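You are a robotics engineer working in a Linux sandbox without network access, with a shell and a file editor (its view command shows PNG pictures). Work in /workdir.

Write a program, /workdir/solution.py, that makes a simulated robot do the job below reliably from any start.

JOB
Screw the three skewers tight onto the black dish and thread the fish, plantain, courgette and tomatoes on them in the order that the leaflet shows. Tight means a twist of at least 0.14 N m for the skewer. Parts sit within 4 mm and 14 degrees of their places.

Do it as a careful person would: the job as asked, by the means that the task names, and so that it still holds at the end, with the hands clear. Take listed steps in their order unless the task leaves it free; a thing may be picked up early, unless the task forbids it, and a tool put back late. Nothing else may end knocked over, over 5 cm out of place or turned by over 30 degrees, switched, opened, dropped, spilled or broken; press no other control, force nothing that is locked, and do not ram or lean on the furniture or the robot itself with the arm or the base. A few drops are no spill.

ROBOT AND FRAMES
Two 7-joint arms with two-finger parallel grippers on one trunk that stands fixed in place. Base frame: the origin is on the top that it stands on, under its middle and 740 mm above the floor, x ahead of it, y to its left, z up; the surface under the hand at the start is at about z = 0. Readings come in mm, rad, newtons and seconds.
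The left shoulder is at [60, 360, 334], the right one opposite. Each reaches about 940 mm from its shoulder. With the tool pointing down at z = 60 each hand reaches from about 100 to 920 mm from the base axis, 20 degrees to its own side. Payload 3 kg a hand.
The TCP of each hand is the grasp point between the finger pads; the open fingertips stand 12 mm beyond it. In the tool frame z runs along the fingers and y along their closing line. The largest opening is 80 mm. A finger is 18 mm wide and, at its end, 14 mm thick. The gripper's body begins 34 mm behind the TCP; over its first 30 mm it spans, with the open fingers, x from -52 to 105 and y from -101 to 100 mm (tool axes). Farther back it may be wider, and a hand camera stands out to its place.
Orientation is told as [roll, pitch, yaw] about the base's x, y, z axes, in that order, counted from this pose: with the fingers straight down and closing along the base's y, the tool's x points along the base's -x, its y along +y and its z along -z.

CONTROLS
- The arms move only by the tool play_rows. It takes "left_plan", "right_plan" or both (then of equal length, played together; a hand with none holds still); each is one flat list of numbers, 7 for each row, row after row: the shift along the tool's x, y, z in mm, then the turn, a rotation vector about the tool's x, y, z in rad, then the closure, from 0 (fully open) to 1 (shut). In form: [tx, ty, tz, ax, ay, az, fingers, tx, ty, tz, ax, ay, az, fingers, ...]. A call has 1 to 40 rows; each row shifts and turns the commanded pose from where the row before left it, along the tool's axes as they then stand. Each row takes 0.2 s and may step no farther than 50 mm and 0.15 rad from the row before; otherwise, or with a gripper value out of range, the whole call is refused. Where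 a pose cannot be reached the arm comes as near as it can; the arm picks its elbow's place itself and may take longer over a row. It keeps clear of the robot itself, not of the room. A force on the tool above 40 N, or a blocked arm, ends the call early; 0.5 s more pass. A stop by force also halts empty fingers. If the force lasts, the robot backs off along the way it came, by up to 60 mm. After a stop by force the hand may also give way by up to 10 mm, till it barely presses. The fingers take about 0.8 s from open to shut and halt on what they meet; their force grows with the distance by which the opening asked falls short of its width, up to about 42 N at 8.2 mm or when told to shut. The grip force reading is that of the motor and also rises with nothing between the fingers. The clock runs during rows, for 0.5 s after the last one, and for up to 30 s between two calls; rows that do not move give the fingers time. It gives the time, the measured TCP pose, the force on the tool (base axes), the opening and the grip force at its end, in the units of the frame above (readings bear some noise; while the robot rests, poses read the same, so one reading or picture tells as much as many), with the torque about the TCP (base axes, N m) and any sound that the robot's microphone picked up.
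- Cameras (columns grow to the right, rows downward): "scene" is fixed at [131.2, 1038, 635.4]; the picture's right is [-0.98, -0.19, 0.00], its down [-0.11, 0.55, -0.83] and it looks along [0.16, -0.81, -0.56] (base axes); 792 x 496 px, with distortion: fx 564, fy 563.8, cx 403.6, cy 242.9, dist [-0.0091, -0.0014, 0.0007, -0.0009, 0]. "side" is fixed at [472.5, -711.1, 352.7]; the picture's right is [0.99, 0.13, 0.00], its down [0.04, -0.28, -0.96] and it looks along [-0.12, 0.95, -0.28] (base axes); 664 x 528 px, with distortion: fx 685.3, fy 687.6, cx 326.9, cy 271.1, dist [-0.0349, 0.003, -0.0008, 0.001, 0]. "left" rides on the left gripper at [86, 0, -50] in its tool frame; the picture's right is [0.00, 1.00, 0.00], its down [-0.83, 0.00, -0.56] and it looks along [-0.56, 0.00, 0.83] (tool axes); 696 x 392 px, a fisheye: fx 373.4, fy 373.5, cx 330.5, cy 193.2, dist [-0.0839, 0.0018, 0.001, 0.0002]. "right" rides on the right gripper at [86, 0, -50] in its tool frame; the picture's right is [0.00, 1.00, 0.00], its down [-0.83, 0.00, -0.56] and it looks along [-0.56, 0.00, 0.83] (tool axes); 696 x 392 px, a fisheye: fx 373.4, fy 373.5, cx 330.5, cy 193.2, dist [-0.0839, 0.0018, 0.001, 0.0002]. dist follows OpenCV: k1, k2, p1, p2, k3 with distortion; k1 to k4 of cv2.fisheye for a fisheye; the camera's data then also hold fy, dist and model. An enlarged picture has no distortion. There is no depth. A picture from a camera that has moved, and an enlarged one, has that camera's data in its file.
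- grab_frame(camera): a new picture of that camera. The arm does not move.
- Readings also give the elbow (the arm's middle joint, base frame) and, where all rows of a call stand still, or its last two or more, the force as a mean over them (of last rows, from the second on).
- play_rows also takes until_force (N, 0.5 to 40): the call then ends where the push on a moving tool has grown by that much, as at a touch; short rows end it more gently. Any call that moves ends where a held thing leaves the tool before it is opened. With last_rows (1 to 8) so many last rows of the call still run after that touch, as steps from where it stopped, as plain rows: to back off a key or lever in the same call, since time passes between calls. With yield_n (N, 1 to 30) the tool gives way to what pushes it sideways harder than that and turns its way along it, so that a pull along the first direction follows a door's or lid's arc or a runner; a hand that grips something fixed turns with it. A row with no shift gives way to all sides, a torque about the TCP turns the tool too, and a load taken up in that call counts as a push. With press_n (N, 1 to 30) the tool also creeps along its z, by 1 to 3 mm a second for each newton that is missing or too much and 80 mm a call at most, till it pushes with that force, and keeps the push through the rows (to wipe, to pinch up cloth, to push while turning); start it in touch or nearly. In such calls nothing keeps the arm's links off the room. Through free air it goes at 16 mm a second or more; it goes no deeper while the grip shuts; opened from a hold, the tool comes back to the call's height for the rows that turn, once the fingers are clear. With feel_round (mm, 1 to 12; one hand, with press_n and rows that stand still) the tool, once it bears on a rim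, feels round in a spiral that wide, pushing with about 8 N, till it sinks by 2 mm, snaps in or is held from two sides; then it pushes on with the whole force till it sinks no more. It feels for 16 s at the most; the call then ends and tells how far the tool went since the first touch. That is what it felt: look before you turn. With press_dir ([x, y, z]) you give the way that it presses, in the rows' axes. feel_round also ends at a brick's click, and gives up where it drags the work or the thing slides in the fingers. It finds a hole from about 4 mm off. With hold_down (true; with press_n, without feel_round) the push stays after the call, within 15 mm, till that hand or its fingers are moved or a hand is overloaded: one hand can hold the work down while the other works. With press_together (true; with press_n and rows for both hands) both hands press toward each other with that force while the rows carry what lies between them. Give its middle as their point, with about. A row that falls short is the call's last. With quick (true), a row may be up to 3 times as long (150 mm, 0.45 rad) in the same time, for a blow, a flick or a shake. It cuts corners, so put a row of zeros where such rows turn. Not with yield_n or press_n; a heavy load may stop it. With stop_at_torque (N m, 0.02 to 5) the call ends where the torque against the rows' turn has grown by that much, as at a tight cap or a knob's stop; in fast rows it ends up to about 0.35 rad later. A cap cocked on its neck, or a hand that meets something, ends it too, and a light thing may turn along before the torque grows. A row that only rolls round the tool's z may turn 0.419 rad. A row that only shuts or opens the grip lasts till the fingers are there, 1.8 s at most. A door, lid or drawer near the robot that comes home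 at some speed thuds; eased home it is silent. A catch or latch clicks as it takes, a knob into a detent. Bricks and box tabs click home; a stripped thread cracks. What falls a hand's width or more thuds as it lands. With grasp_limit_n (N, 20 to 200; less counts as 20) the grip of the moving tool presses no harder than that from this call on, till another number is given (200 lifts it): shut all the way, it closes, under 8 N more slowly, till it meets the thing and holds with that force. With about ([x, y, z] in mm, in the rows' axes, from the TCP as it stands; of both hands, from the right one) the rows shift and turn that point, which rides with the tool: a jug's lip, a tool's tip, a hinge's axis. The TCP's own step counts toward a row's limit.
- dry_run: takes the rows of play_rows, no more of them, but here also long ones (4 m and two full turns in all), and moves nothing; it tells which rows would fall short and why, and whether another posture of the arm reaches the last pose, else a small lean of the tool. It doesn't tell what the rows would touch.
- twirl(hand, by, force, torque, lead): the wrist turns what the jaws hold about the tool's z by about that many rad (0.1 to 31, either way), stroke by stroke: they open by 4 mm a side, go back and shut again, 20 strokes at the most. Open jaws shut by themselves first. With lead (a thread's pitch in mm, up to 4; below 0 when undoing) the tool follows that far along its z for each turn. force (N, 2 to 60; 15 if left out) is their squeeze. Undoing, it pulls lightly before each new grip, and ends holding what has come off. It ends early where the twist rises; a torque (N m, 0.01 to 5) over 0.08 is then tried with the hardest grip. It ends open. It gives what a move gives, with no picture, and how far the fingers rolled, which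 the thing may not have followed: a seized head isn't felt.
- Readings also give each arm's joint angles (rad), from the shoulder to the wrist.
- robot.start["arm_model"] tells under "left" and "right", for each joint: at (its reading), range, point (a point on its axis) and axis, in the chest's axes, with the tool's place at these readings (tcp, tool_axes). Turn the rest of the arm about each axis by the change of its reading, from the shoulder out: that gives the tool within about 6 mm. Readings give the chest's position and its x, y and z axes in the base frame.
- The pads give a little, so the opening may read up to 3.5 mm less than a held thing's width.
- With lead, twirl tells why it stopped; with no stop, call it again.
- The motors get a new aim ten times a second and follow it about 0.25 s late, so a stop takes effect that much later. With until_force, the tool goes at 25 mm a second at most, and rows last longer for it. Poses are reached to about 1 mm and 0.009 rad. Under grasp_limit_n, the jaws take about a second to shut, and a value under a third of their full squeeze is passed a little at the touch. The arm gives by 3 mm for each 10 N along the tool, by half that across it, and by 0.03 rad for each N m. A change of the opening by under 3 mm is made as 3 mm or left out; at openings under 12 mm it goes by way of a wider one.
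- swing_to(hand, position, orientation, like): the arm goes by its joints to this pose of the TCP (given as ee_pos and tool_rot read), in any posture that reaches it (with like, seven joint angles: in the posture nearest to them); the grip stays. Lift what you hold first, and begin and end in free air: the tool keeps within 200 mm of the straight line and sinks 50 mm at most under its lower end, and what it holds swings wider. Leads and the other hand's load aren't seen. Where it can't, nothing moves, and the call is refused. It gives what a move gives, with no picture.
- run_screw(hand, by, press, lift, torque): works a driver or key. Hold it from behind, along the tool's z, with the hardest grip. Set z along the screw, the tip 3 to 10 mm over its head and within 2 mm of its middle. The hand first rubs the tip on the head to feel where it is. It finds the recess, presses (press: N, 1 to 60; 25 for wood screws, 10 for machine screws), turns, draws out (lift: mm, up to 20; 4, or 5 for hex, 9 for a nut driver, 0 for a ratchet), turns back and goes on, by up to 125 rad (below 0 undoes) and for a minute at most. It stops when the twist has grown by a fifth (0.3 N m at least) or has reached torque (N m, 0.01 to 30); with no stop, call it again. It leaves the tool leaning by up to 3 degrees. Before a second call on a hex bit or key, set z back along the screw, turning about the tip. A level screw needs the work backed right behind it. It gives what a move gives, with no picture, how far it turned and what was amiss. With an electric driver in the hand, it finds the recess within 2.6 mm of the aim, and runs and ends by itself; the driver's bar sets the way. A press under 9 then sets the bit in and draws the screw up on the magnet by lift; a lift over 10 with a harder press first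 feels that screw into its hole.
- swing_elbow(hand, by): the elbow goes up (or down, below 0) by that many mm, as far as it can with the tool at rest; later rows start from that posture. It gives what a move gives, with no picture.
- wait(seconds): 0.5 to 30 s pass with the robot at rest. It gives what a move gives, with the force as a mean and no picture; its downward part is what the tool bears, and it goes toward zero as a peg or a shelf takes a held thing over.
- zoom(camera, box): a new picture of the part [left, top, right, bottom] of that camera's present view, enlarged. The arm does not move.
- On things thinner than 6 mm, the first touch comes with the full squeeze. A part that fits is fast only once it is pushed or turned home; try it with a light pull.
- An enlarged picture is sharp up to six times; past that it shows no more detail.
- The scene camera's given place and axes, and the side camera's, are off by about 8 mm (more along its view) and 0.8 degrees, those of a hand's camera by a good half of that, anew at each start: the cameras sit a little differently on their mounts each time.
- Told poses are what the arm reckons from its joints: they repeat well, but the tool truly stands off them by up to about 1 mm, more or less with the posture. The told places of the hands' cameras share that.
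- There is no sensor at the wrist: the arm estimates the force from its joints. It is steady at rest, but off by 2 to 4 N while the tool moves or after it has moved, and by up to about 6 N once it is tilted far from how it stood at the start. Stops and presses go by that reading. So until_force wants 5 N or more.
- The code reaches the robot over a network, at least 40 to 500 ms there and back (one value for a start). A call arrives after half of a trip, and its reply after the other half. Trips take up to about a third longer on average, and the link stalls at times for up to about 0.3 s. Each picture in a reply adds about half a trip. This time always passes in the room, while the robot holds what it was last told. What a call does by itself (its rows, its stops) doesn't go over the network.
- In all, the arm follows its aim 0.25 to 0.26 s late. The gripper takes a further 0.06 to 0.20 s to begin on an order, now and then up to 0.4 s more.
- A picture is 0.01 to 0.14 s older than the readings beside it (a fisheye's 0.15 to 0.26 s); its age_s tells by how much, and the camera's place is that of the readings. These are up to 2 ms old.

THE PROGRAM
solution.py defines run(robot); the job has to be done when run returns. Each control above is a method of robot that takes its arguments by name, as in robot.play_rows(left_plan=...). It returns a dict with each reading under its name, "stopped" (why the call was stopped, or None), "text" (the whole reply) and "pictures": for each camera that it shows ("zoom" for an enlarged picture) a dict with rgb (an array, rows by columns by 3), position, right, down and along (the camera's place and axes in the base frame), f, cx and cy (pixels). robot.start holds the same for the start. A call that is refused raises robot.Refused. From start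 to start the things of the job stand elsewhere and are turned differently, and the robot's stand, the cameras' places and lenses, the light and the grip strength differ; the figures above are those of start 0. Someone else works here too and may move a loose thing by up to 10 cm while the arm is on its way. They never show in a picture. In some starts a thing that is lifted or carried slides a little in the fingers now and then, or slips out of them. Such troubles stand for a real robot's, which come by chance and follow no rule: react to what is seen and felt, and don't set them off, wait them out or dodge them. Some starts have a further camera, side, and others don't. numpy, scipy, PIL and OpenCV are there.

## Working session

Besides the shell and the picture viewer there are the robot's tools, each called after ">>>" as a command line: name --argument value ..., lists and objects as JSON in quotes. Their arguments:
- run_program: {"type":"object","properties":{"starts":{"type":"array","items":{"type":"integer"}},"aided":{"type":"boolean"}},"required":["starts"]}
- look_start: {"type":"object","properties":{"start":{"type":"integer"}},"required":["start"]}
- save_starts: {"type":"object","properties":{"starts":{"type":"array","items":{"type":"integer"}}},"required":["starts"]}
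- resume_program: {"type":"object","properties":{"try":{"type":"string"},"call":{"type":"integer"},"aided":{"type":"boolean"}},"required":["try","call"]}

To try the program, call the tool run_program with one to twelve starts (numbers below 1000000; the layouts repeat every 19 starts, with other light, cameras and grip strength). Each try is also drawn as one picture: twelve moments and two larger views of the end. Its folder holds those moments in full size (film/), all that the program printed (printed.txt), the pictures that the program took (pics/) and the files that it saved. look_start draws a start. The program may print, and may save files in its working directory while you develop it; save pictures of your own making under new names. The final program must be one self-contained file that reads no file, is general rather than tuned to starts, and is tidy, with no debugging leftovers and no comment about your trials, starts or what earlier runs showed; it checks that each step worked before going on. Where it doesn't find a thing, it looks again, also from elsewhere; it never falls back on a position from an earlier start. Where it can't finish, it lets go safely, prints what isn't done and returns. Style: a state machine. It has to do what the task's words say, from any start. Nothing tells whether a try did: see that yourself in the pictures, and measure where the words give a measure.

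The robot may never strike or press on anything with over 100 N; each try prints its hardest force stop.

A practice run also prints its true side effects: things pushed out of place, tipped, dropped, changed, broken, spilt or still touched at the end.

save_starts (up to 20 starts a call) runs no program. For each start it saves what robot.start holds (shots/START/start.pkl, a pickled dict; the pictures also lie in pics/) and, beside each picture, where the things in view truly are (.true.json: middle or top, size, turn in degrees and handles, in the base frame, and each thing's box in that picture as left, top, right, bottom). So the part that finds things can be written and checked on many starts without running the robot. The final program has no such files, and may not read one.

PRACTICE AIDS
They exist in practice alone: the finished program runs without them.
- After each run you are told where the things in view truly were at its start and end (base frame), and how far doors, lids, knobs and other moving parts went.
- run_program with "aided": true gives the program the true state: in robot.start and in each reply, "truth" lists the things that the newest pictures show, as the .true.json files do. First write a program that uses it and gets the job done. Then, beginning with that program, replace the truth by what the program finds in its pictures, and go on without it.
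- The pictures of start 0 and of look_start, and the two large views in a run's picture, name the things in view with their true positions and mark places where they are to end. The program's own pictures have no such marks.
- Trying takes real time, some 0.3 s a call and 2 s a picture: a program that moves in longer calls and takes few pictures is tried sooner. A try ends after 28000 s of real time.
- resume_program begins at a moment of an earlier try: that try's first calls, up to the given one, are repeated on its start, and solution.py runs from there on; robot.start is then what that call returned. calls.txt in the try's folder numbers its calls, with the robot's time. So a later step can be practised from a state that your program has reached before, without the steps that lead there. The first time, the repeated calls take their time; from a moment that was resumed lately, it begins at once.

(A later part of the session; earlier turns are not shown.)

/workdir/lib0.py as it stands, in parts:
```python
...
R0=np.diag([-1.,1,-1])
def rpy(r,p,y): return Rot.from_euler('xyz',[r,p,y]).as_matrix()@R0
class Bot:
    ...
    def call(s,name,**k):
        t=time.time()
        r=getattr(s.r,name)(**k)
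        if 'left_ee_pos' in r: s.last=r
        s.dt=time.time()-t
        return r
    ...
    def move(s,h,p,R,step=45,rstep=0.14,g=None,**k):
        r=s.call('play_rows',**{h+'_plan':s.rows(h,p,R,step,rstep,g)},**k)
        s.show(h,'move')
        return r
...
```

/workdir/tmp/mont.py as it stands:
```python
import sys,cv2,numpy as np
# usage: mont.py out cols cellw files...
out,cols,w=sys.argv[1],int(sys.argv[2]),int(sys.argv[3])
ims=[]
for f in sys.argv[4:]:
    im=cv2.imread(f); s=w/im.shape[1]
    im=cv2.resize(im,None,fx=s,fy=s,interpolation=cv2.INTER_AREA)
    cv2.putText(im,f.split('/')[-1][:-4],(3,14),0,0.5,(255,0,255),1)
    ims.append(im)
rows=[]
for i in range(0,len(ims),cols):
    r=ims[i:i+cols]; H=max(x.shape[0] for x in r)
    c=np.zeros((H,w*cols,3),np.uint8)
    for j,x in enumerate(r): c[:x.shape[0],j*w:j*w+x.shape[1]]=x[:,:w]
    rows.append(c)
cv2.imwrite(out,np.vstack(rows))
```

View /workdir/tmp/a.png

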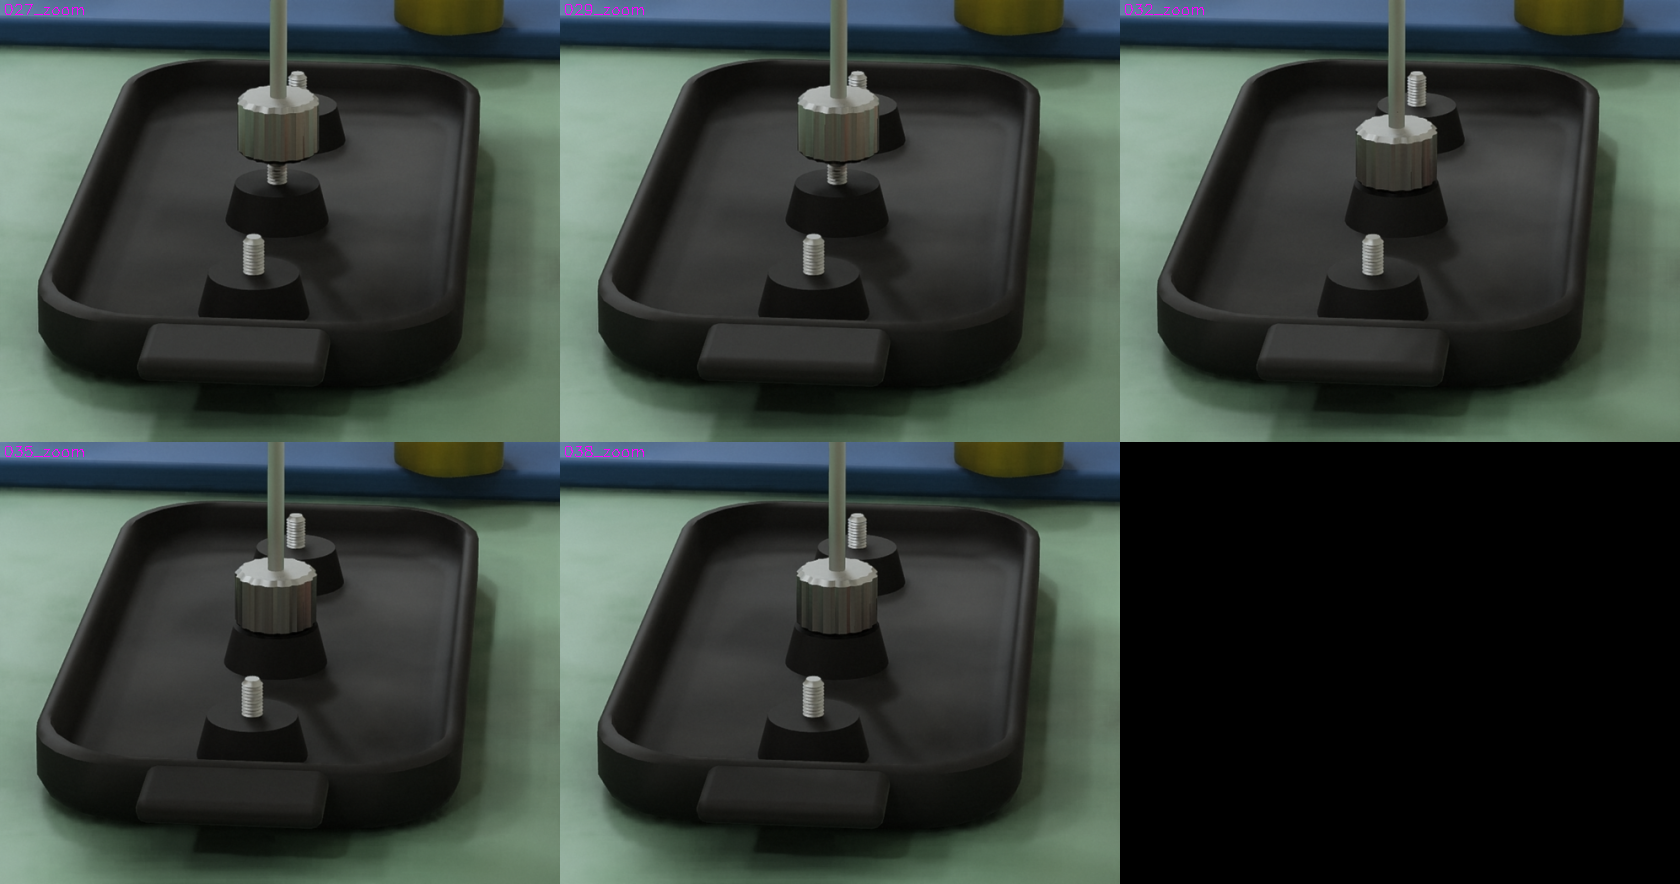

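```bash
cd /workdir; cat > solution.py <<'E'
import sys; sys.path.insert(0,'/workdir')
from lib0 import *
def run(robot):
    b=Bot(robot)
    h='right'
    def tr():
        r=b.call('zoom',camera='side',box=[260,280,380,370])
        print('   ',[(t['name'],t['centre'],t['yaw'],t['tilt'],t['foot_top_z']) for t in r.get('truth',[]) if t['name'] in('skewer','skewer dish') and t['centre'][1]>0])
    def sh(tag,r): print(tag,r['time'],r['right_ee_pos'],r['right_tool_rot'],'F',r['right_force'],'T',r['right_ft_torque'],r['right_opening'],r['right_gripper_force'],(r['stopped'] or '')[:60])
    g=0.85
    for thr in (0.02,0.04,0.06,0.08,0.1):
        r=b.call('play_rows',right_plan=[0,0,0,0,0,0.04,g]*8,stop_at_torque=thr); sh(f'free+ {thr}',r)
        r=b.call('play_rows',right_plan=[0,0,0,0,0,-0.04,g]*3); sh(f'free- {thr}',r)
        r=b.call('play_rows',right_plan=[0,0,0,0,0,0.04,g]*2); sh(f'free+',r)
    r=b.call('play_rows',right_plan=[0,0,0,0,0,-0.14,g]*5); sh('back',r)
    for thr in (0.08,0.11,0.14,0.17,0.2,0.25):
        r=b.call('play_rows',right_plan=[0,0,0,0,0,0.04,g]*2); sh(f'free+',r)
        r=b.call('play_rows',right_plan=[0,0,0,0,0,0,1]); sh('shut',r)
        r=b.call('play_rows',right_plan=[0,0,0,0,0,0.02,1]*14,stop_at_torque=thr); sh(f'turn {thr}',r)
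        r=b.call('wait',seconds=1); sh('wait',r)
        r=b.call('play_rows',right_plan=[0,0,0,0,0,0,g]); sh('open',r)
        tr()
E
```

```text
(no output)
```

>>> resume_program --try "runs/005_start0" --call 30 --aided true

```text
start 0: the program ran to its end; ended at 228 s after 52 calls; force stops 0; side effects: none; picture: runs/006_start0/film.png
truly, at the start (base frame, mm): skewer dish middle [351.0, 189.0, 15.0], turned -87.0 degrees; plantain slice middle [210.0, 182.0, 11.0], turned -20.0 degrees; fish chunk middle [332.0, 566.0, 25.0], turned -36.0 degrees; courgette slice middle [547.0, -142.0, 9.0], turned 56.0 degrees; cherry tomato middle [177.0, -16.0, 14.0], turned -35.0 degrees; courgette slice middle [250.0, -138.0, 9.0], turned 88.0 degrees; cherry tomato middle [476.0, 126.0, 14.0], turned -15.0 degrees; plantain slice middle [180.0, 246.0, 11.0], turned 16.0 degrees; fish chunk middle [225.0, 442.0, 25.0], turned -53.0 degrees; fish chunk middle [210.0, 583.0, 25.0], turned -78.0 degrees; courgette slice middle [516.0, 60.0, 9.0], turned 60.0 degrees; cherry tomato middle [455.0, 185.0, 14.0], turned 117.0 degrees; plantain slice middle [388.0, 398.0, 23.0], turned -11.0 degrees; skewer middle [321.0, -184.0, 85.0], turned -85.0 degrees; skewer middle [396.0, -178.0, 85.0], turned -85.0 degrees; skewer middle [471.0, -172.0, 85.0], turned -85.0 degrees
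truly, at the end (base frame, mm): skewer dish middle [351.0, 189.0, 15.0], turned -87.0 degrees; plantain slice middle [210.0, 182.0, 11.0], turned -20.0 degrees; fish chunk middle [332.0, 566.0, 25.0], turned -36.0 degrees; courgette slice middle [547.0, -142.0, 9.0], turned 56.0 degrees; cherry tomato middle [177.0, -16.0, 14.0], turned -35.0 degrees; courgette slice middle [250.0, -138.0, 9.0], turned 88.0 degrees; cherry tomato middle [476.0, 126.0, 14.0], turned -15.0 degrees; plantain slice middle [180.0, 246.0, 11.0], turned 16.0 degrees; fish chunk middle [225.0, 442.0, 25.0], turned -53.0 degrees; fish chunk middle [210.0, 583.0, 25.0], turned -78.0 degrees; courgette slice middle [516.0, 60.0, 9.0], turned 60.0 degrees; cherry tomato middle [455.0, 185.0, 14.0], turned 117.0 degrees; plantain slice middle [388.0, 398.0, 23.0], turned -11.0 degrees; skewer middle [321.0, -184.0, 85.0], turned -85.0 degrees; skewer middle [351.0, 201.0, 91.0], turned -131.0 degrees; skewer middle [471.0, -172.0, 85.0], turned -85.0 degrees
, -0.09, 0.05] 4.9 41.8 stopped in row 5 (right hand): the torque grew by the amount
wait 201.9 [349.9, 200.7, 141.5] [0.0, 0.002, 0.787] F [-1.3, -1.0, -1.4] T [0.1, -0.1, 0.1] 4.9 42.1 
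open 203.0 [349.9, 200.7, 141.4] [0.0, 0.002, 0.787] F [-1.3, -1.0, -1.5] T [0.1, -0.1, 0.12] 11.9 0.0 
    [('skewer dish', [351.0, 189.0, 15.0], -87.0, 0, [0.0, 29.0]), ('skewer', [351.0, 201.0, 91.0], -130.0, 0, [18.0, 163.0])]
free+ 204.3 [349.7, 200.8, 141.3] [0.0, 0.002, 0.706] F [-1.0, -1.1, -0.9] T [0.11, -0.08, 0.15] 11.9 0.0 
shut 205.5 [349.8, 200.7, 141.4] [0.0, 0.002, 0.707] F [-0.8, -1.2, -1.0] T [0.09, -0.08, 0.11] 4.9 41.9 
turn 0.17 207.2 [349.8, 200.8, 141.4] [0.0, 0.002, 0.663] F [-0.7, -0.6, -0.6] T [0.07, -0.02, 0.03] 4.9 42.4 stopped in row 4 (right hand): the torque grew by the amount
wait 208.9 [349.8, 200.8, 141.4] [0.0, 0.002, 0.665] F [-0.7, -0.6, -0.6] T [0.07, -0.03, 0.06] 4.9 42.2 
open 210.0 [349.9, 200.8, 141.3] [0.0, 0.002, 0.665] F [-0.6, -0.7, -0.7] T [0.07, -0.02, 0.1] 11.9 0.0 
    [('skewer dish', [351.0, 189.0, 15.0], -87.0, 0, [0.0, 29.0]), ('skewer', [351.0, 201.0, 91.0], -131.0, 0, [18.0, 163.0])]
free+ 211.3 [349.9, 200.7, 140.9] [0.0, 0.002, 0.582] F [-0.3, 0.9, -0.8] T [-0.09, 0.04, 0.06] 11.9 0.0 
shut 212.4 [350.0, 200.7, 140.9] [0.0, 0.002, 0.582] F [-0.3, 1.1, -0.6] T [-0.09, 0.04, 0.07] 4.9 42.6 
turn 0.2 215.2 [350.0, 200.8, 140.9] [0.0, 0.002, 0.503] F [-1.3, 0.2, 0.1] T [0.01, -0.07, 0.08] 4.9 41.8 stopped in row 5 (right hand): the torque grew by the amount
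wait 216.8 [350.0, 200.8, 140.9] [0.0, 0.002, 0.504] F [-1.1, 0.2, 0.3] T [0.0, -0.07, 0.15] 4.9 41.8 
open 218.1 [349.9, 200.8, 140.9] [0.0, 0.002, 0.504] F [-1.2, 0.1, 0.1] T [0.0, -0.07, 0.14] 11.9 0.0 
    [('skewer dish', [351.0, 189.0, 15.0], -87.0, 0, [0.0, 29.0]), ('skewer', [351.0, 201.0, 91.0], -131.0, 0, [18.0, 163.0])]
free+ 219.4 [350.4, 200.5, 140.7] [0.0, 0.002, 0.43] F [-2.0, 1.0, 0.1] T [-0.1, -0.12, 0.09] 11.9 0.0 
shut 220.5 [350.3, 200.7, 140.7] [0.0, 0.002, 0.421] F [-1.4, 1.9, 0.7] T [-0.05, -0.02, 0.1] 4.9 42.2 
turn 0.25 225.2 [350.2, 200.9, 140.7] [0.0, 0.0, 0.148] F [-1.3, 0.3, -1.6] T [-0.04, 0.03, 0.1] 4.9 42.2 
wait 226.8 [350.2, 200.9, 140.7] [0.0, 0.0, 0.147] F [-1.6, 0.4, -1.6] T [-0.04, 0.03, 0.02] 4.9 42.0 
open 227.9 [350.1, 200.9, 140.6] [0.0, 0.0, 0.147] F [-1.6, 0.5, -1.7] T [-0.04, 0.02, 0.0] 11.9 0.0 
    [('skewer dish', [351.0, 189.0, 15.0], -87.0, 0, [0.0, 29.0]), ('skewer', [351.0, 201.0, 91.0], -131.0, 0, [18.0, 163.0])]
```

```bash
cd /workdir; cat $(ls -d runs/*|tail -1)/printed.txt | head -42
```

```text
free+ 0.02 160.9 [350.2, 201.0, 142.3] [0.002, 0.0, 1.272] F [-0.4, -0.2, -0.6] T [0.02, 0.14, 0.01] 11.9 0.0 stopped in row 3 (right hand): the torque grew by the amount
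free- 0.02 162.2 [350.3, 201.0, 142.3] [0.0, 0.0, 1.393] F [-1.8, -0.3, -0.5] T [0.02, -0.06, 0.05] 11.9 0.1 
free+ 163.2 [350.4, 200.8, 141.9] [0.0, 0.0, 1.316] F [-1.7, 0.0, -0.2] T [0.0, 0.05, 0.02] 11.9 0.1 
free+ 0.04 165.3 [350.6, 200.7, 142.1] [0.002, 0.0, 1.108] F [0.5, -1.2, -1.0] T [0.02, 0.26, 0.07] 11.9 0.1 stopped in row 7 (right hand): the torque grew by the amount
free- 0.04 166.6 [350.1, 200.9, 142.0] [0.002, 0.0, 1.229] F [-0.8, -0.4, -1.5] T [-0.08, 0.08, 0.05] 11.9 0.0 
free+ 167.7 [350.6, 200.6, 141.7] [0.002, 0.0, 1.145] F [-0.7, -1.8, 0.0] T [0.13, 0.11, 0.08] 11.9 0.0 
free+ 0.06 169.9 [350.7, 200.6, 141.6] [0.004, 0.0, 0.883] F [-0.1, -0.8, -1.5] T [-0.05, 0.09, 0.19] 11.9 0.0 stopped in row 8 (right hand): the torque grew by the amount
free- 0.06 171.2 [350.3, 200.7, 141.4] [0.003, 0.0, 1.003] F [-0.3, 0.3, -0.4] T [-0.08, 0.01, 0.16] 11.9 0.1 
free+ 172.4 [350.9, 200.4, 142.3] [0.003, 0.0, 0.923] F [-1.0, 0.5, 0.2] T [-0.12, 0.03, 0.18] 11.9 0.1 
free+ 0.08 174.7 [350.5, 200.6, 141.6] [0.005, 0.0, 0.606] F [-0.4, -2.0, -0.7] T [0.25, 0.0, 0.04] 11.9 0.2 
free- 0.08 175.9 [351.0, 200.4, 141.5] [0.006, 0.0, 0.723] F [-0.9, 0.0, -0.9] T [0.02, 0.0, 0.12] 11.9 0.1 
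free+ 177.0 [350.8, 200.4, 141.2] [0.005, 0.0, 0.644] F [-0.3, -0.8, -2.0] T [0.08, 0.05, 0.04] 11.9 0.2 
free+ 0.1 179.4 [350.3, 200.9, 141.6] [0.005, 0.0, 0.356] F [0.2, 0.1, 0.7] T [0.02, 0.15, 0.16] 11.9 0.1 stopped in row 8 (right hand): the torque grew by the amount
free- 0.1 180.7 [350.5, 200.7, 141.3] [0.005, 0.001, 0.477] F [-0.3, 1.0, -1.6] T [-0.09, 0.16, 0.14] 11.9 0.0 
free+ 181.8 [349.8, 201.0, 141.2] [0.005, 0.002, 0.398] F [0.0, -0.7, -0.4] T [0.06, 0.16, 0.09] 11.9 0.0 
back 183.5 [350.4, 200.5, 141.0] [0.004, 0.002, 1.098] F [-0.9, -0.9, -0.7] T [0.08, -0.03, -0.02] 11.9 0.1 
free+ 184.6 [350.5, 200.4, 141.9] [0.003, 0.002, 1.021] F [-1.1, -0.4, -0.3] T [0.11, -0.1, 0.09] 11.9 0.0 
shut 185.7 [350.1, 200.6, 142.0] [0.003, 0.002, 1.021] F [-1.9, 0.9, 0.3] T [0.06, -0.08, 0.11] 4.9 41.7 
turn 0.08 186.7 [350.1, 200.6, 142.0] [0.002, 0.002, 1.017] F [-2.2, 0.0, 0.2] T [0.05, -0.2, 0.08] 4.9 42.1 stopped in row 2 (right hand): the torque grew by the amount
wait 188.4 [350.1, 200.6, 142.0] [0.002, 0.001, 1.019] F [-1.8, -0.1, 0.2] T [0.04, -0.19, 0.14] 4.9 42.6 
open 189.4 [350.1, 200.6, 141.9] [0.002, 0.001, 1.019] F [-1.6, -0.3, 0.0] T [0.05, -0.18, 0.11] 11.9 0.0 
    [('skewer dish', [351.0, 189.0, 15.0], -87.0, 0, [0.0, 29.0]), ('skewer', [351.0, 201.0, 91.0], -130.0, 0, [18.0, 163.0])]
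free+ 190.8 [349.8, 200.9, 141.8] [0.002, 0.002, 0.941] F [-1.2, 0.0, -0.1] T [-0.05, -0.1, 0.08] 11.9 0.1 
shut 192.0 [350.0, 200.8, 141.8] [0.002, 0.002, 0.942] F [-1.0, -0.1, 0.0] T [-0.05, -0.1, 0.09] 4.9 41.6 
turn 0.11 193.0 [350.0, 200.8, 141.8] [0.0, 0.002, 0.937] F [0.6, -0.2, 0.7] T [-0.05, -0.02, 0.05] 4.9 42.1 stopped in row 2 (right hand): the torque grew by the amount
wait 194.7 [350.0, 200.8, 141.8] [0.0, 0.002, 0.937] F [0.5, -0.1, 0.7] T [-0.06, -0.02, 0.09] 4.9 41.5 
open 195.8 [350.0, 200.8, 141.7] [0.0, 0.002, 0.937] F [0.4, -0.1, 0.5] T [-0.05, -0.01, 0.07] 11.9 0.1 
    [('skewer dish', [351.0, 189.0, 15.0], -87.0, 0, [0.0, 29.0]), ('skewer', [351.0, 201.0, 91.0], -130.0, 0, [18.0, 163.0])]
free+ 197.1 [350.3, 200.6, 141.5] [0.002, 0.002, 0.857] F [0.5, -1.7, -1.3] T [0.09, 0.03, 0.09] 11.9 0.0 
shut 198.2 [350.1, 200.7, 141.5] [0.002, 0.001, 0.859] F [-0.2, -0.7, -1.0] T [0.07, 0.01, 0.08] 4.9 41.8 
turn 0.14 200.3 [349.9, 200.7, 141.5] [0.0, 0.002, 0.786] F [-1.2, -1.0, -1.5] T [0.1, -0.09, 0.05] 4.9 41.8 stopped in row 5 (right hand): the torque grew by the amount
wait 201.9 [349.9, 200.7, 141.5] [0.0, 0.002, 0.787] F [-1.3, -1.0, -1.4] T [0.1, -0.1, 0.1] 4.9 42.1 
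open 203.0 [349.9, 200.7, 141.4] [0.0, 0.002, 0.787] F [-1.3, -1.0, -1.5] T [0.1, -0.1, 0.12] 11.9 0.0 
    [('skewer dish', [351.0, 189.0, 15.0], -87.0, 0, [0.0, 29.0]), ('skewer', [351.0, 201.0, 91.0], -130.0, 0, [18.0, 163.0])]
free+ 204.3 [349.7, 200.8, 141.3] [0.0, 0.002, 0.706] F [-1.0, -1.1, -0.9] T [0.11, -0.08, 0.15] 11.9 0.0 
shut 205.5 [349.8, 200.7, 141.4] [0.0, 0.002, 0.707] F [-0.8, -1.2, -1.0] T [0.09, -0.08, 0.11] 4.9 41.9 
turn 0.17 207.2 [349.8, 200.8, 141.4] [0.0, 0.002, 0.663] F [-0.7, -0.6, -0.6] T [0.07, -0.02, 0.03] 4.9 42.4 stopped in row 4 (right hand): the torque grew by the amount
wait 208.9 [349.8, 200.8, 141.4] [0.0, 0.002, 0.665] F [-0.7, -0.6, -0.6] T [0.07, -0.03, 0.06] 4.9 42.2 
open 210.0 [349.9, 200.8, 141.3] [0.0, 0.002, 0.665] F [-0.6, -0.7, -0.7] T [0.07, -0.02, 0.1] 11.9 0.0 
    [('skewer dish', [351.0, 189.0, 15.0], -87.0, 0, [0.0, 29.0]), ('skewer', [351.0, 201.0, 91.0], -131.0, 0, [18.0, 163.0])]
free+ 211.3 [349.9, 200.7, 140.9] [0.0, 0.002, 0.582] F [-0.3, 0.9, -0.8] T [-0.09, 0.04, 0.06] 11.9 0.0 
shut 212.4 [350.0, 200.7, 140.9] [0.0, 0.002, 0.582] F [-0.3, 1.1, -0.6] T [-0.09, 0.04, 0.07] 4.9 42.6 
```

```bash
cd /workdir; cat > solution.py <<'E'
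import sys; sys.path.insert(0,'/workdir')
from lib0 import *
def run(robot):
    b=Bot(robot)
    h='right'
    def tr():
        r=b.call('zoom',camera='side',box=[260,280,380,370])
        print('   ',[(t['name'],t['centre'],t['yaw'],t['tilt'],t['foot_top_z']) for t in r.get('truth',[]) if t['name'] in('skewer','skewer dish') and t['centre'][1]>0])
    def sh(tag,r): print(tag,r['time'],r['right_ee_pos'],r['right_tool_rot'],'F',r['right_force'],'T',r['right_ft_torque'],r['right_opening'],r['right_gripper_force'],(r['stopped'] or '')[:90])
    g=0.85
    b.call('zoom',camera='side',box=[200,130,420,370])
    for st,n,q in ((0.14,8,False),(0.41,4,False),(1.2,1,True)):
        r=b.call('play_rows',right_plan=[0,0,0,0,0,0,1]); sh('shut',r)
        r=b.call('play_rows',right_plan=[0,0,0,0,0,min(st,0.45),1]*n,quick=q); sh(f'turn {st}',r)
        r=b.call('play_rows',right_plan=[0,0,0,0,0,0,g]); sh('open',r)
        r=b.call('play_rows',right_plan=[0,0,0,0,0,-min(st,0.45),g]*n,quick=q); sh(f'back',r)
        tr()
    for lim in (20,25):
      for f in (12,18,24,30,36):
        r=b.call('play_rows',right_plan=[0,0,0,0,0,0,1]*3,grasp_limit_n=lim); sh('shut',r); z0=r['right_ee_pos'][2]
        r=b.call('play_rows',right_plan=[0,0,1,0,0,0,1]*12,until_force=f); sh(f'push {lim} {f}',r)
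        r=b.call('wait',seconds=0.5); sh('wait',r)
        dz=z0-r['right_ee_pos'][2]
        r=b.call('play_rows',right_plan=[0,0,-f*.3,0,0,0,1]+[0,0,0,0,0,0,g]); sh('open',r)
        b.g[h]=g
        b.move(h,[350.3,201,146],rpy(0,0,1.3))
    b.move(h,[350.3,201,200],rpy(0,0,1.3))
    b.move(h,[400,-60,200],rpy(0,0,0),g=0.5)
    b.call('zoom',camera='side',box=[170,60,430,330])
    b.move(h,[400,-60,200],rpy(0,0,1.57),g=0.5)
    b.call('zoom',camera='side',box=[200,60,460,330])
E
```

```text
(no output)
```

>>> resume_program --try "runs/005_start0" --call 30 --aided true

```text
start 0: the program ran to its end; ended at 266 s after 71 calls; force stops 0; side effects: none; picture: runs/007_start0/film.png
truly, at the start (base frame, mm): skewer dish middle [351.0, 189.0, 15.0], turned -87.0 degrees; plantain slice middle [210.0, 182.0, 11.0], turned -20.0 degrees; fish chunk middle [332.0, 566.0, 25.0], turned -36.0 degrees; courgette slice middle [547.0, -142.0, 9.0], turned 56.0 degrees; cherry tomato middle [177.0, -16.0, 14.0], turned -35.0 degrees; courgette slice middle [250.0, -138.0, 9.0], turned 88.0 degrees; cherry tomato middle [476.0, 126.0, 14.0], turned -15.0 degrees; plantain slice middle [180.0, 246.0, 11.0], turned 16.0 degrees; fish chunk middle [225.0, 442.0, 25.0], turned -53.0 degrees; fish chunk middle [210.0, 583.0, 25.0], turned -78.0 degrees; courgette slice middle [516.0, 60.0, 9.0], turned 60.0 degrees; cherry tomato middle [455.0, 185.0, 14.0], turned 117.0 degrees; plantain slice middle [388.0, 398.0, 23.0], turned -11.0 degrees; skewer middle [321.0, -184.0, 85.0], turned -85.0 degrees; skewer middle [396.0, -178.0, 85.0], turned -85.0 degrees; skewer middle [471.0, -172.0, 85.0], turned -85.0 degrees
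truly, at the end (base frame, mm): skewer dish middle [350.0, 185.0, 15.0], turned -87.0 degrees; plantain slice middle [210.0, 182.0, 11.0], turned -20.0 degrees; fish chunk middle [332.0, 566.0, 25.0], turned -36.0 degrees; courgette slice middle [547.0, -142.0, 9.0], turned 56.0 degrees; cherry tomato middle [177.0, -16.0, 14.0], turned -35.0 degrees; courgette slice middle [250.0, -138.0, 9.0], turned 88.0 degrees; cherry tomato middle [476.0, 126.0, 14.0], turned -15.0 degrees; plantain slice middle [180.0, 246.0, 11.0], turned 16.0 degrees; fish chunk middle [225.0, 442.0, 25.0], turned -53.0 degrees; fish chunk middle [210.0, 583.0, 25.0], turned -78.0 degrees; courgette slice middle [516.0, 60.0, 9.0], turned 60.0 degrees; cherry tomato middle [455.0, 185.0, 14.0], turned 117.0 degrees; plantain slice middle [388.0, 398.0, 23.0], turned -11.0 degrees; skewer middle [321.0, -184.0, 85.0], turned -85.0 degrees; skewer middle [349.0, 198.0, 91.0], turned -130.0 degrees; skewer middle [471.0, -172.0, 85.0], turned -85.0 degrees
] 4.9 25.0 
open 232.3 [350.4, 201.0, 151.4] [0.0, 0.0, 1.302] F [-0.4, -1.4, -0.5] T [0.23, 0.06, -0.02] 11.9 0.0 
move right t 233.2 [350.2, 200.9, 145.8] [0.002, 0.002, 1.302] F [0.4, -1.7, 1.4] T [0.22, 0.16, 0.06] op 11.9 gf 0.1 stop None pics [] dt 0.4
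shut 234.9 [350.1, 200.9, 145.8] [0.0, 0.002, 1.302] F [0.4, -1.6, 1.5] T [0.22, 0.17, 0.07] 4.9 25.3 
push 25 24 237.9 [350.2, 201.0, 145.8] [0.0, 0.0, 1.302] F [-0.6, -1.8, 1.7] T [0.15, 0.12, 0.0] 4.9 25.0 stopped in row 12 (right hand): the force on the tool changed by as much as was asked; the
wait 239.1 [350.2, 201.0, 145.8] [0.0, 0.0, 1.302] F [-0.7, -1.9, 0.9] T [0.14, 0.13, 0.0] 4.9 25.1 
open 240.8 [350.0, 200.9, 153.0] [0.0, -0.002, 1.302] F [-1.1, -1.3, -0.6] T [0.01, 0.03, 0.04] 11.9 0.1 
move right t 241.7 [350.5, 200.9, 145.6] [-0.002, 0.005, 1.295] F [1.2, -0.5, -0.1] T [-0.06, 0.3, -0.01] op 11.9 gf 0.0 stop None pics [] dt 0.4
shut 243.9 [350.1, 201.1, 145.6] [0.0, 0.005, 1.295] F [0.7, -1.5, 0.2] T [0.07, 0.33, 0.01] 4.9 25.0 
push 25 30 246.9 [350.4, 201.4, 145.5] [0.0, 0.004, 1.295] F [-4.2, -11.8, 23.1] T [-0.06, 0.41, 0.0] 4.9 24.8 
wait 248.1 [350.4, 201.5, 145.5] [0.0, 0.004, 1.295] F [-4.0, -11.4, 22.8] T [-0.03, 0.42, 0.01] 4.9 24.9 
open 249.4 [349.9, 201.0, 142.4] [0.0, 0.002, 1.295] F [-0.4, -1.4, 0.4] T [0.02, 0.17, 0.06] 11.9 0.1 
move right t 250.3 [350.6, 201.3, 146.5] [0.0, 0.002, 1.295] F [-0.7, -0.3, 0.3] T [-0.08, 0.06, -0.01] op 11.9 gf 0.1 stop None pics [] dt 0.4
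shut 251.9 [350.3, 201.5, 146.4] [0.002, 0.003, 1.302] F [-3.2, -1.2, 1.0] T [-0.07, 0.12, -0.02] 4.9 24.8 
push 25 36 255.0 [350.7, 202.1, 144.5] [0.002, -0.003, 1.302] F [-4.5, -5.7, 20.6] T [-0.04, 0.25, 0.06] 4.9 24.4 
wait 256.2 [350.8, 202.2, 144.5] [0.002, -0.003, 1.302] F [-4.7, -6.6, 20.0] T [-0.03, 0.27, 0.05] 4.9 24.6 
open 257.9 [351.0, 201.0, 145.3] [-0.002, 0.003, 1.302] F [-0.2, 0.9, 1.0] T [-0.15, 0.11, 0.02] 11.9 0.0 
move right t 258.9 [350.3, 200.9, 146.2] [-0.002, 0.003, 1.302] F [0.0, 0.2, 0.9] T [-0.09, 0.14, -0.02] op 11.9 gf 0.1 stop None pics [] dt 0.4
move right t 259.9 [350.2, 200.8, 199.1] [0.003, -0.004, 1.302] F [-1.1, -1.0, -1.2] T [0.13, 0.07, 0.03] op 11.9 gf 0.1 stop None pics [] dt 0.4
move right t 262.6 [399.1, -60.2, 201.2] [0.0, 0.0, -0.005] F [-0.8, -0.4, -1.6] T [0.02, 0.02, -0.08] op 39.7 gf 0.0 stop None pics [] dt 1.0
move right t 266.0 [400.0, -59.8, 199.8] [0.005, 0.002, 1.571] F [-1.6, 0.4, 0.0] T [-0.09, 0.01, -0.02] op 39.7 gf 0.1 stop None pics [] dt 1.2
```

```bash
cd /workdir; d=$(ls -d runs/*|tail -1); grep -v -e ^open -e ^move $d/printed.txt | cut -c1-170| head -42; python3 tmp/mont.py tmp/a.png 2 800 $(ls $d/pics/*zoom.png | tail -2)
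```

```text
shut 161.1 [350.3, 201.0, 142.5] [0.0, 0.0, 1.323] F [0.6, -2.2, -0.1] T [0.17, 0.28, 0.08] 4.9 42.2 
turn 0.14 163.3 [350.1, 201.2, 142.5] [0.0, -0.004, 0.204] F [-1.1, 0.6, 0.0] T [-0.11, 0.27, 0.14] 4.9 42.3 
back 167.2 [350.2, 201.1, 142.3] [-0.003, -0.002, 1.328] F [-1.2, -1.9, -0.1] T [0.19, 0.03, -0.03] 11.9 0.1 
    [('skewer dish', [351.0, 189.0, 15.0], -87.0, 0, [0.0, 29.0]), ('skewer', [350.0, 201.0, 91.0], -130.0, 0, [18.0, 163.0])]
shut 168.8 [350.3, 201.0, 142.0] [-0.002, -0.002, 1.325] F [-1.8, -1.8, -0.3] T [0.2, 0.05, -0.04] 4.9 42.3 
turn 0.41 170.3 [350.5, 201.3, 142.1] [0.0, -0.002, -0.319] F [-1.7, -2.6, -0.3] T [0.21, 0.11, 0.13] 4.9 42.2 
back 172.9 [350.2, 201.0, 142.3] [-0.004, -0.002, 1.328] F [-0.6, -1.4, -0.3] T [0.13, 0.03, 0.0] 11.9 0.1 
    [('skewer dish', [351.0, 189.0, 15.0], -87.0, 0, [0.0, 29.0]), ('skewer', [350.0, 201.0, 91.0], -130.0, 0, [18.0, 163.0])]
shut 174.2 [350.2, 201.0, 142.2] [-0.003, -0.002, 1.319] F [-0.8, -1.5, -0.3] T [0.16, -0.01, 0.01] 4.9 42.3 
turn 1.2 175.1 [350.5, 201.5, 142.2] [0.0, -0.002, 0.876] F [-0.2, -0.5, 1.7] T [-0.07, 0.15, 0.15] 4.9 42.2 
back 177.0 [350.1, 201.6, 142.2] [-0.002, -0.002, 1.33] F [0.1, -1.4, -0.5] T [0.12, 0.07, 0.03] 11.9 0.2 
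    [('skewer dish', [351.0, 189.0, 15.0], -87.0, 0, [0.0, 29.0]), ('skewer', [350.0, 201.0, 91.0], -130.0, 0, [18.0, 163.0])]
shut 179.0 [350.2, 201.3, 143.1] [0.0, -0.002, 1.323] F [0.7, -1.9, 0.5] T [0.13, 0.03, -0.01] 4.9 22.2 
push 20 12 180.9 [350.3, 201.4, 143.1] [0.0, -0.002, 1.323] F [0.4, -1.9, 0.3] T [0.08, 0.09, -0.01] 4.9 21.7 stopped in row 6 (right hand): the force on the tool changed
wait 182.1 [350.3, 201.4, 143.1] [0.0, -0.002, 1.323] F [0.1, -1.8, 0.1] T [0.09, 0.1, -0.02] 4.9 22.0 
shut 186.4 [350.2, 201.8, 146.5] [-0.004, 0.005, 1.3] F [-1.4, -0.3, 0.9] T [0.03, -0.11, -0.03] 4.9 20.9 
push 20 18 188.9 [350.3, 201.9, 146.5] [-0.004, 0.004, 1.3] F [-2.0, -1.0, 1.8] T [0.09, -0.09, -0.02] 4.9 21.7 stopped in row 9 (right hand): the force on the tool chang
wait 190.0 [350.3, 201.9, 146.5] [-0.004, 0.004, 1.3] F [-2.0, -1.1, 1.1] T [0.09, -0.08, -0.03] 4.9 21.2 
shut 193.9 [350.3, 201.0, 146.7] [0.004, 0.005, 1.3] F [-3.1, 0.7, -1.4] T [-0.05, -0.08, 0.08] 4.9 18.6 
push 20 24 197.0 [349.9, 200.8, 145.2] [0.002, 0.0, 1.301] F [-0.7, 0.0, -1.4] T [0.07, 0.01, 0.09] 4.9 17.1 stopped in row 12 (right hand): the force on the tool changed
wait 198.2 [349.8, 200.8, 145.2] [0.002, 0.0, 1.301] F [-0.5, -0.6, -1.5] T [0.02, 0.03, 0.08] 4.9 17.8 
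shut 202.7 [349.9, 201.0, 146.1] [0.002, 0.0, 1.301] F [-1.3, -0.7, 0.1] T [0.11, 0.2, 0.03] 4.9 21.4 
push 20 30 205.8 [350.4, 202.1, 144.1] [0.0, -0.005, 1.3] F [-5.6, -9.7, 20.7] T [0.25, 0.17, 0.02] 4.9 20.9 
wait 207.0 [350.5, 202.1, 144.0] [-0.002, -0.005, 1.3] F [-5.7, -8.4, 19.8] T [0.18, 0.19, 0.02] 4.9 21.0 
shut 211.3 [350.4, 201.9, 145.8] [0.002, 0.002, 1.3] F [-2.1, -0.6, -0.4] T [0.07, -0.09, 0.0] 4.9 22.0 
push 20 36 214.4 [350.5, 202.1, 145.8] [-0.002, -0.002, 1.3] F [-6.6, -7.0, 21.6] T [-0.09, -0.06, 0.0] 4.9 21.1 
wait 215.6 [350.5, 202.1, 145.8] [-0.002, -0.002, 1.3] F [-6.5, -6.8, 21.5] T [-0.07, -0.07, 0.01] 4.9 21.1 
shut 220.4 [350.5, 201.4, 146.3] [0.001, 0.004, 1.3] F [-0.6, -1.5, -1.2] T [0.2, -0.08, -0.05] 4.9 25.3 
push 25 12 222.4 [350.5, 201.4, 146.3] [0.001, 0.004, 1.3] F [-0.4, -1.9, -0.9] T [0.19, -0.06, -0.07] 4.9 25.3 stopped in row 7 (right hand): the force on the tool chang
wait 223.5 [350.5, 201.5, 146.3] [0.001, 0.004, 1.3] F [-0.5, -1.9, -1.1] T [0.19, -0.05, -0.07] 4.9 24.9 
shut 227.5 [350.3, 201.1, 146.1] [0.0, 0.004, 1.302] F [-1.5, -0.6, -1.3] T [0.1, -0.08, -0.1] 4.9 24.9 
push 25 18 229.9 [350.3, 201.2, 146.1] [0.0, 0.002, 1.302] F [-1.3, -1.6, -0.8] T [0.09, -0.04, -0.09] 4.9 25.4 stopped in row 9 (right hand): the force on the tool chang
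wait 231.1 [350.3, 201.2, 146.1] [0.0, 0.002, 1.302] F [-1.3, -1.6, -1.3] T [0.09, -0.03, -0.1] 4.9 25.0 
shut 234.9 [350.1, 200.9, 145.8] [0.0, 0.002, 1.302] F [0.4, -1.6, 1.5] T [0.22, 0.17, 0.07] 4.9 25.3 
push 25 24 237.9 [350.2, 201.0, 145.8] [0.0, 0.0, 1.302] F [-0.6, -1.8, 1.7] T [0.15, 0.12, 0.0] 4.9 25.0 stopped in row 12 (right hand): the force on the tool changed by
wait 239.1 [350.2, 201.0, 145.8] [0.0, 0.0, 1.302] F [-0.7, -1.9, 0.9] T [0.14, 0.13, 0.0] 4.9 25.1 
shut 243.9 [350.1, 201.1, 145.6] [0.0, 0.005, 1.295] F [0.7, -1.5, 0.2] T [0.07, 0.33, 0.01] 4.9 25.0 
push 25 30 246.9 [350.4, 201.4, 145.5] [0.0, 0.004, 1.295] F [-4.2, -11.8, 23.1] T [-0.06, 0.41, 0.0] 4.9 24.8 
wait 248.1 [350.4, 201.5, 145.5] [0.0, 0.004, 1.295] F [-4.0, -11.4, 22.8] T [-0.03, 0.42, 0.01] 4.9 24.9 
shut 251.9 [350.3, 201.5, 146.4] [0.002, 0.003, 1.302] F [-3.2, -1.2, 1.0] T [-0.07, 0.12, -0.02] 4.9 24.8 
push 25 36 255.0 [350.7, 202.1, 144.5] [0.002, -0.003, 1.302] F [-4.5, -5.7, 20.6] T [-0.04, 0.25, 0.06] 4.9 24.4 
wait 256.2 [350.8, 202.2, 144.5] [0.002, -0.003, 1.302] F [-4.7, -6.6, 20.0] T [-0.03, 0.27, 0.05] 4.9 24.6 
```

View /workdir/tmp/a.png

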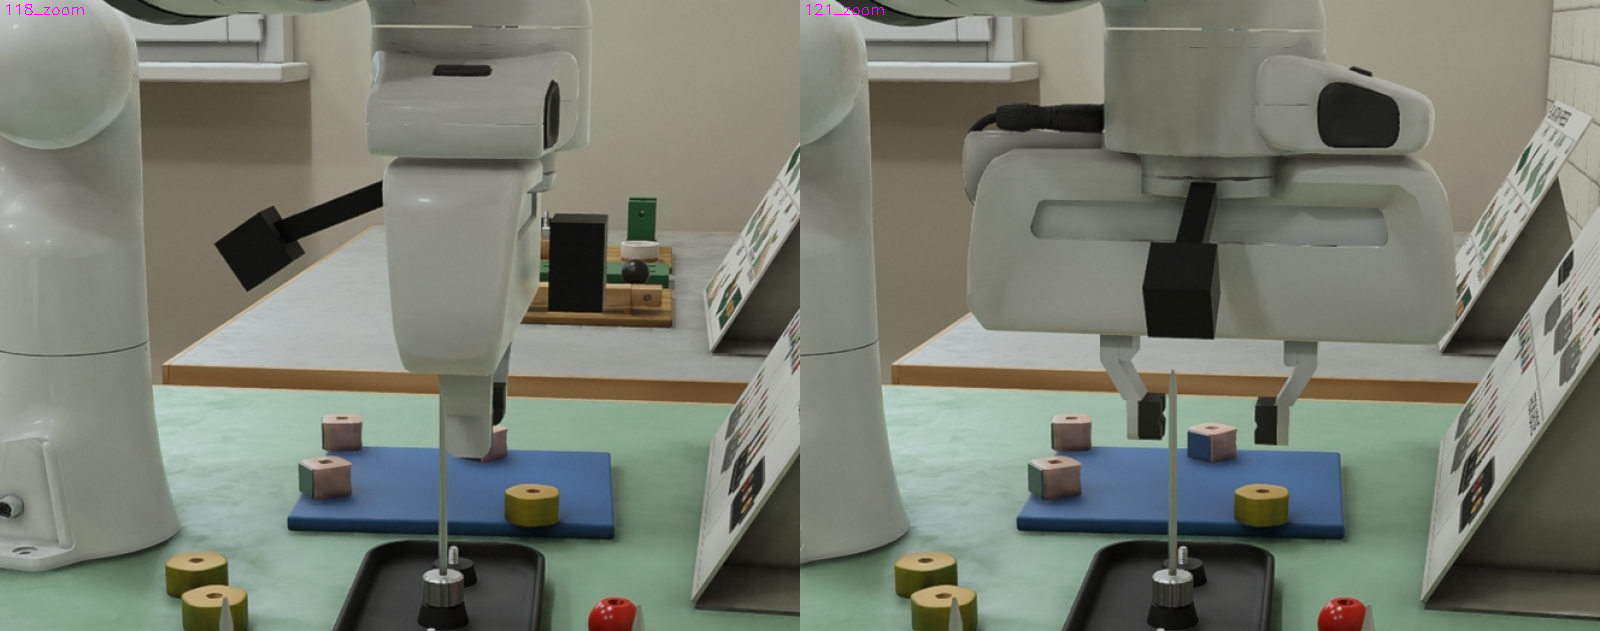

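```bash
cd /workdir; cat > solution.py <<'E'
import sys; sys.path.insert(0,'/workdir')
from lib0 import *
def run(robot):
    b=Bot(robot)
    h='right'
    def tr():
        r=b.call('zoom',camera='side',box=[260,280,380,370])
        print('   ',[(t['name'],t['centre'],t['yaw'],t['tilt'],t['foot_top_z']) for t in r.get('truth',[]) if t['name'] in('skewer','skewer dish') and t['centre'][1]>0])
    def sh(tag,r): print(tag,r['time'],r['right_ee_pos'],r['right_tool_rot'],'F',r['right_force'],'T',r['right_ft_torque'],r['right_opening'],r['right_gripper_force'],(r['stopped'] or '')[:90])
    g=0.85
    D=[]
    for i in range(16):
        a=b.call('play_rows',right_plan=[0,0,0,0,0,0,1])['right_ft_torque'][2]
        c=b.call('play_rows',right_plan=[0,0,0,0,0,0.06,1]*2)['right_ft_torque'][2]
        d=b.call('play_rows',right_plan=[0,0,0,0,0,0,g])['right_ft_torque'][2]
        D.append((a,c,d))
    D=np.array(D); print(D.T, (D[:,1]-(D[:,0]+D[:,2])/2).mean(), (D[:,1]-(D[:,0]+D[:,2])/2).std()/4)
    tr()
    for tq in (0.12,0.15):
        r=b.call('twirl',hand=h,by=3,force=42,torque=tq,lead=0.1); print(tq,r['text'].split('\n')[-3:])
    tr()
    r=b.call('play_rows',right_plan=[0,0,0,0,0,0,1]*3); sh('shut',r)
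    r=b.call('play_rows',right_plan=[0,0,-2,0,0,0,1]*5+[0,0,0,0,0,0,1]*4); sh('lift',r); tr()
    r=b.call('play_rows',right_plan=[0,0,-2,0,0,0,1]*5+[0,0,0,0,0,0,1]*4); sh('lift',r); tr()
E
```

```text
(no output)
```

>>> resume_program --try "runs/005_start0" --call 30 --aided true

```text
start 0: the program ran to its end; ended at 258 s after 57 calls; force stops 0; side effects: grill skewer1 is still touched; picture: runs/008_start0/film.png
truly, at the start (base frame, mm): skewer dish middle [351.0, 189.0, 15.0], turned -87.0 degrees; plantain slice middle [210.0, 182.0, 11.0], turned -20.0 degrees; fish chunk middle [332.0, 566.0, 25.0], turned -36.0 degrees; courgette slice middle [547.0, -142.0, 9.0], turned 56.0 degrees; cherry tomato middle [177.0, -16.0, 14.0], turned -35.0 degrees; courgette slice middle [250.0, -138.0, 9.0], turned 88.0 degrees; cherry tomato middle [476.0, 126.0, 14.0], turned -15.0 degrees; plantain slice middle [180.0, 246.0, 11.0], turned 16.0 degrees; fish chunk middle [225.0, 442.0, 25.0], turned -53.0 degrees; fish chunk middle [210.0, 583.0, 25.0], turned -78.0 degrees; courgette slice middle [516.0, 60.0, 9.0], turned 60.0 degrees; cherry tomato middle [455.0, 185.0, 14.0], turned 117.0 degrees; plantain slice middle [388.0, 398.0, 23.0], turned -11.0 degrees; skewer middle [321.0, -184.0, 85.0], turned -85.0 degrees; skewer middle [396.0, -178.0, 85.0], turned -85.0 degrees; skewer middle [471.0, -172.0, 85.0], turned -85.0 degrees
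truly, at the end (base frame, mm): skewer dish middle [351.0, 189.0, 34.0], turned -88.0 degrees; plantain slice middle [210.0, 182.0, 11.0], turned -20.0 degrees; fish chunk middle [332.0, 566.0, 25.0], turned -36.0 degrees; courgette slice middle [547.0, -142.0, 9.0], turned 56.0 degrees; cherry tomato middle [177.0, -16.0, 14.0], turned -35.0 degrees; courgette slice middle [250.0, -138.0, 9.0], turned 88.0 degrees; cherry tomato middle [476.0, 126.0, 14.0], turned -15.0 degrees; plantain slice middle [180.0, 246.0, 11.0], turned 16.0 degrees; fish chunk middle [225.0, 442.0, 25.0], turned -53.0 degrees; fish chunk middle [210.0, 583.0, 25.0], turned -78.0 degrees; courgette slice middle [516.0, 60.0, 9.0], turned 60.0 degrees; cherry tomato middle [455.0, 185.0, 14.0], turned 117.0 degrees; plantain slice middle [388.0, 398.0, 23.0], turned -11.0 degrees; skewer middle [321.0, -184.0, 85.0], turned -85.0 degrees; skewer middle [350.0, 201.0, 110.0], turned -131.0 degrees; skewer middle [471.0, -172.0, 85.0], turned -85.0 degrees
[[ 0.08  0.05  0.05  0.06  0.02  0.09  0.18  0.09  0.    0.02 -0.04 -0.06
   0.05  0.13  0.07 -0.01]
 [ 0.13  0.1   0.17  0.15  0.16  0.28  0.26  0.08  0.13  0.04 -0.02  0.1
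   0.22  0.12  0.07  0.16]
 [ 0.06  0.07  0.05  0.02  0.1   0.16  0.1   0.02  0.   -0.04 -0.05  0.07
   0.12  0.07  0.01  0.07]] 0.08406250000000001 0.011381340523390689
    [('skewer dish', [351.0, 189.0, 15.0], -87.0, 0, [0.0, 29.0]), ('skewer', [350.0, 201.0, 91.0], -131.0, 0, [18.0, 163.0])]
0.12 ['fingers rolled: 0.035', 'strokes: 2', 'stopped: the twist at the wrist rose to the torque asked for']
0.15 ['fingers rolled: 0.297', 'strokes: 2', 'stopped: the twist at the wrist rose to the torque asked for']
    [('skewer dish', [351.0, 189.0, 15.0], -87.0, 0, [0.0, 29.0]), ('skewer', [350.0, 201.0, 91.0], -131.0, 0, [18.0, 163.0])]
shut 252.8 [350.3, 201.3, 141.8] [0.0, 0.0, -0.93] F [-1.3, -1.5, 0.0] T [-0.02, 0.02, 0.16] 4.9 42.2 
lift 255.3 [350.0, 201.0, 146.3] [0.0, 0.002, -0.932] F [0.5, -1.2, -18.4] T [0.05, 0.19, 0.15] 4.9 42.3 
    [('skewer dish', [351.0, 189.0, 19.0], -88.0, 0, [4.0, 34.0]), ('skewer', [350.0, 201.0, 95.0], -131.0, 0, [23.0, 168.0])]
lift 258.0 [350.1, 200.6, 161.3] [0.0, 0.002, -0.932] F [-1.5, 0.7, -17.6] T [-0.05, 0.02, 0.04] 4.9 41.8 
    [('skewer dish', [351.0, 189.0, 34.0], -88.0, 0, [19.0, 49.0]), ('skewer', [350.0, 201.0, 110.0], -131.0, 0, [38.0, 183.0])]
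```

```bash
cd /workdir; cat > solution.py <<'E'
import sys; sys.path.insert(0,'/workdir')
from lib0 import *
def nutR(yaw,th=40,ro=8):
    return Rot.from_euler('z',yaw).as_matrix()@Rot.from_euler('x',np.radians(ro)).as_matrix()@Rot.from_euler('y',np.radians(th)).as_matrix()@R0
def run(robot):
    b=Bot(robot)
    h='right'
    def tr(box=[260,280,380,370]):
        r=b.call('zoom',camera='side',box=box)
        print('   ',[(t['name'],t['centre'],t['yaw'],t['tilt'],t['foot_top_z']) for t in r.get('truth',[]) if t['name'] in('skewer','skewer dish') and t['centre'][1]>0])
    def sh(tag,r): print(tag,r['time'],r['right_ee_pos'],r['right_tool_rot'],'F',r['right_force'],'T',r['right_ft_torque'],r['right_opening'],r['right_gripper_force'],(r['stopped'] or '')[:90])
    b.g[h]=0.85
    P=np.array([350.3,201,33.])
    b.move(h,[350.3,201,200],rpy(0,0,1.3))
    y0=0.9
    b.move(h,[350.3,201,200],nutR(y0),g=0.5); print(b.last['right_joint angles'])
    b.move(h,[350.3,201,200],nutR(y0),g=0.5)
    tr([200,130,420,370])
    b.move(h,P+[0,0,60],nutR(y0),step=5,until_force=6)
    tr([200,130,420,370])
    b.move(h,P,nutR(y0),step=5,until_force=6); print(b.last['right_joint angles'])
    b.call('wait',seconds=0.5)
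    tr([240,200,420,370]); b.call('grab_frame',camera=h)
    r=b.call('play_rows',right_plan=[0,0,0,0,0,0,1]*3,grasp_limit_n=20); sh('shut',r)
    tr()
    up=nutR(0).T@[0,0,1]
    for i in range(8):
        r=b.call('play_rows',right_plan=([0,0,0]+list(-up*0.035)+[1])*2); sh('turn',r); tr()
E
```

```text
(no output)
```

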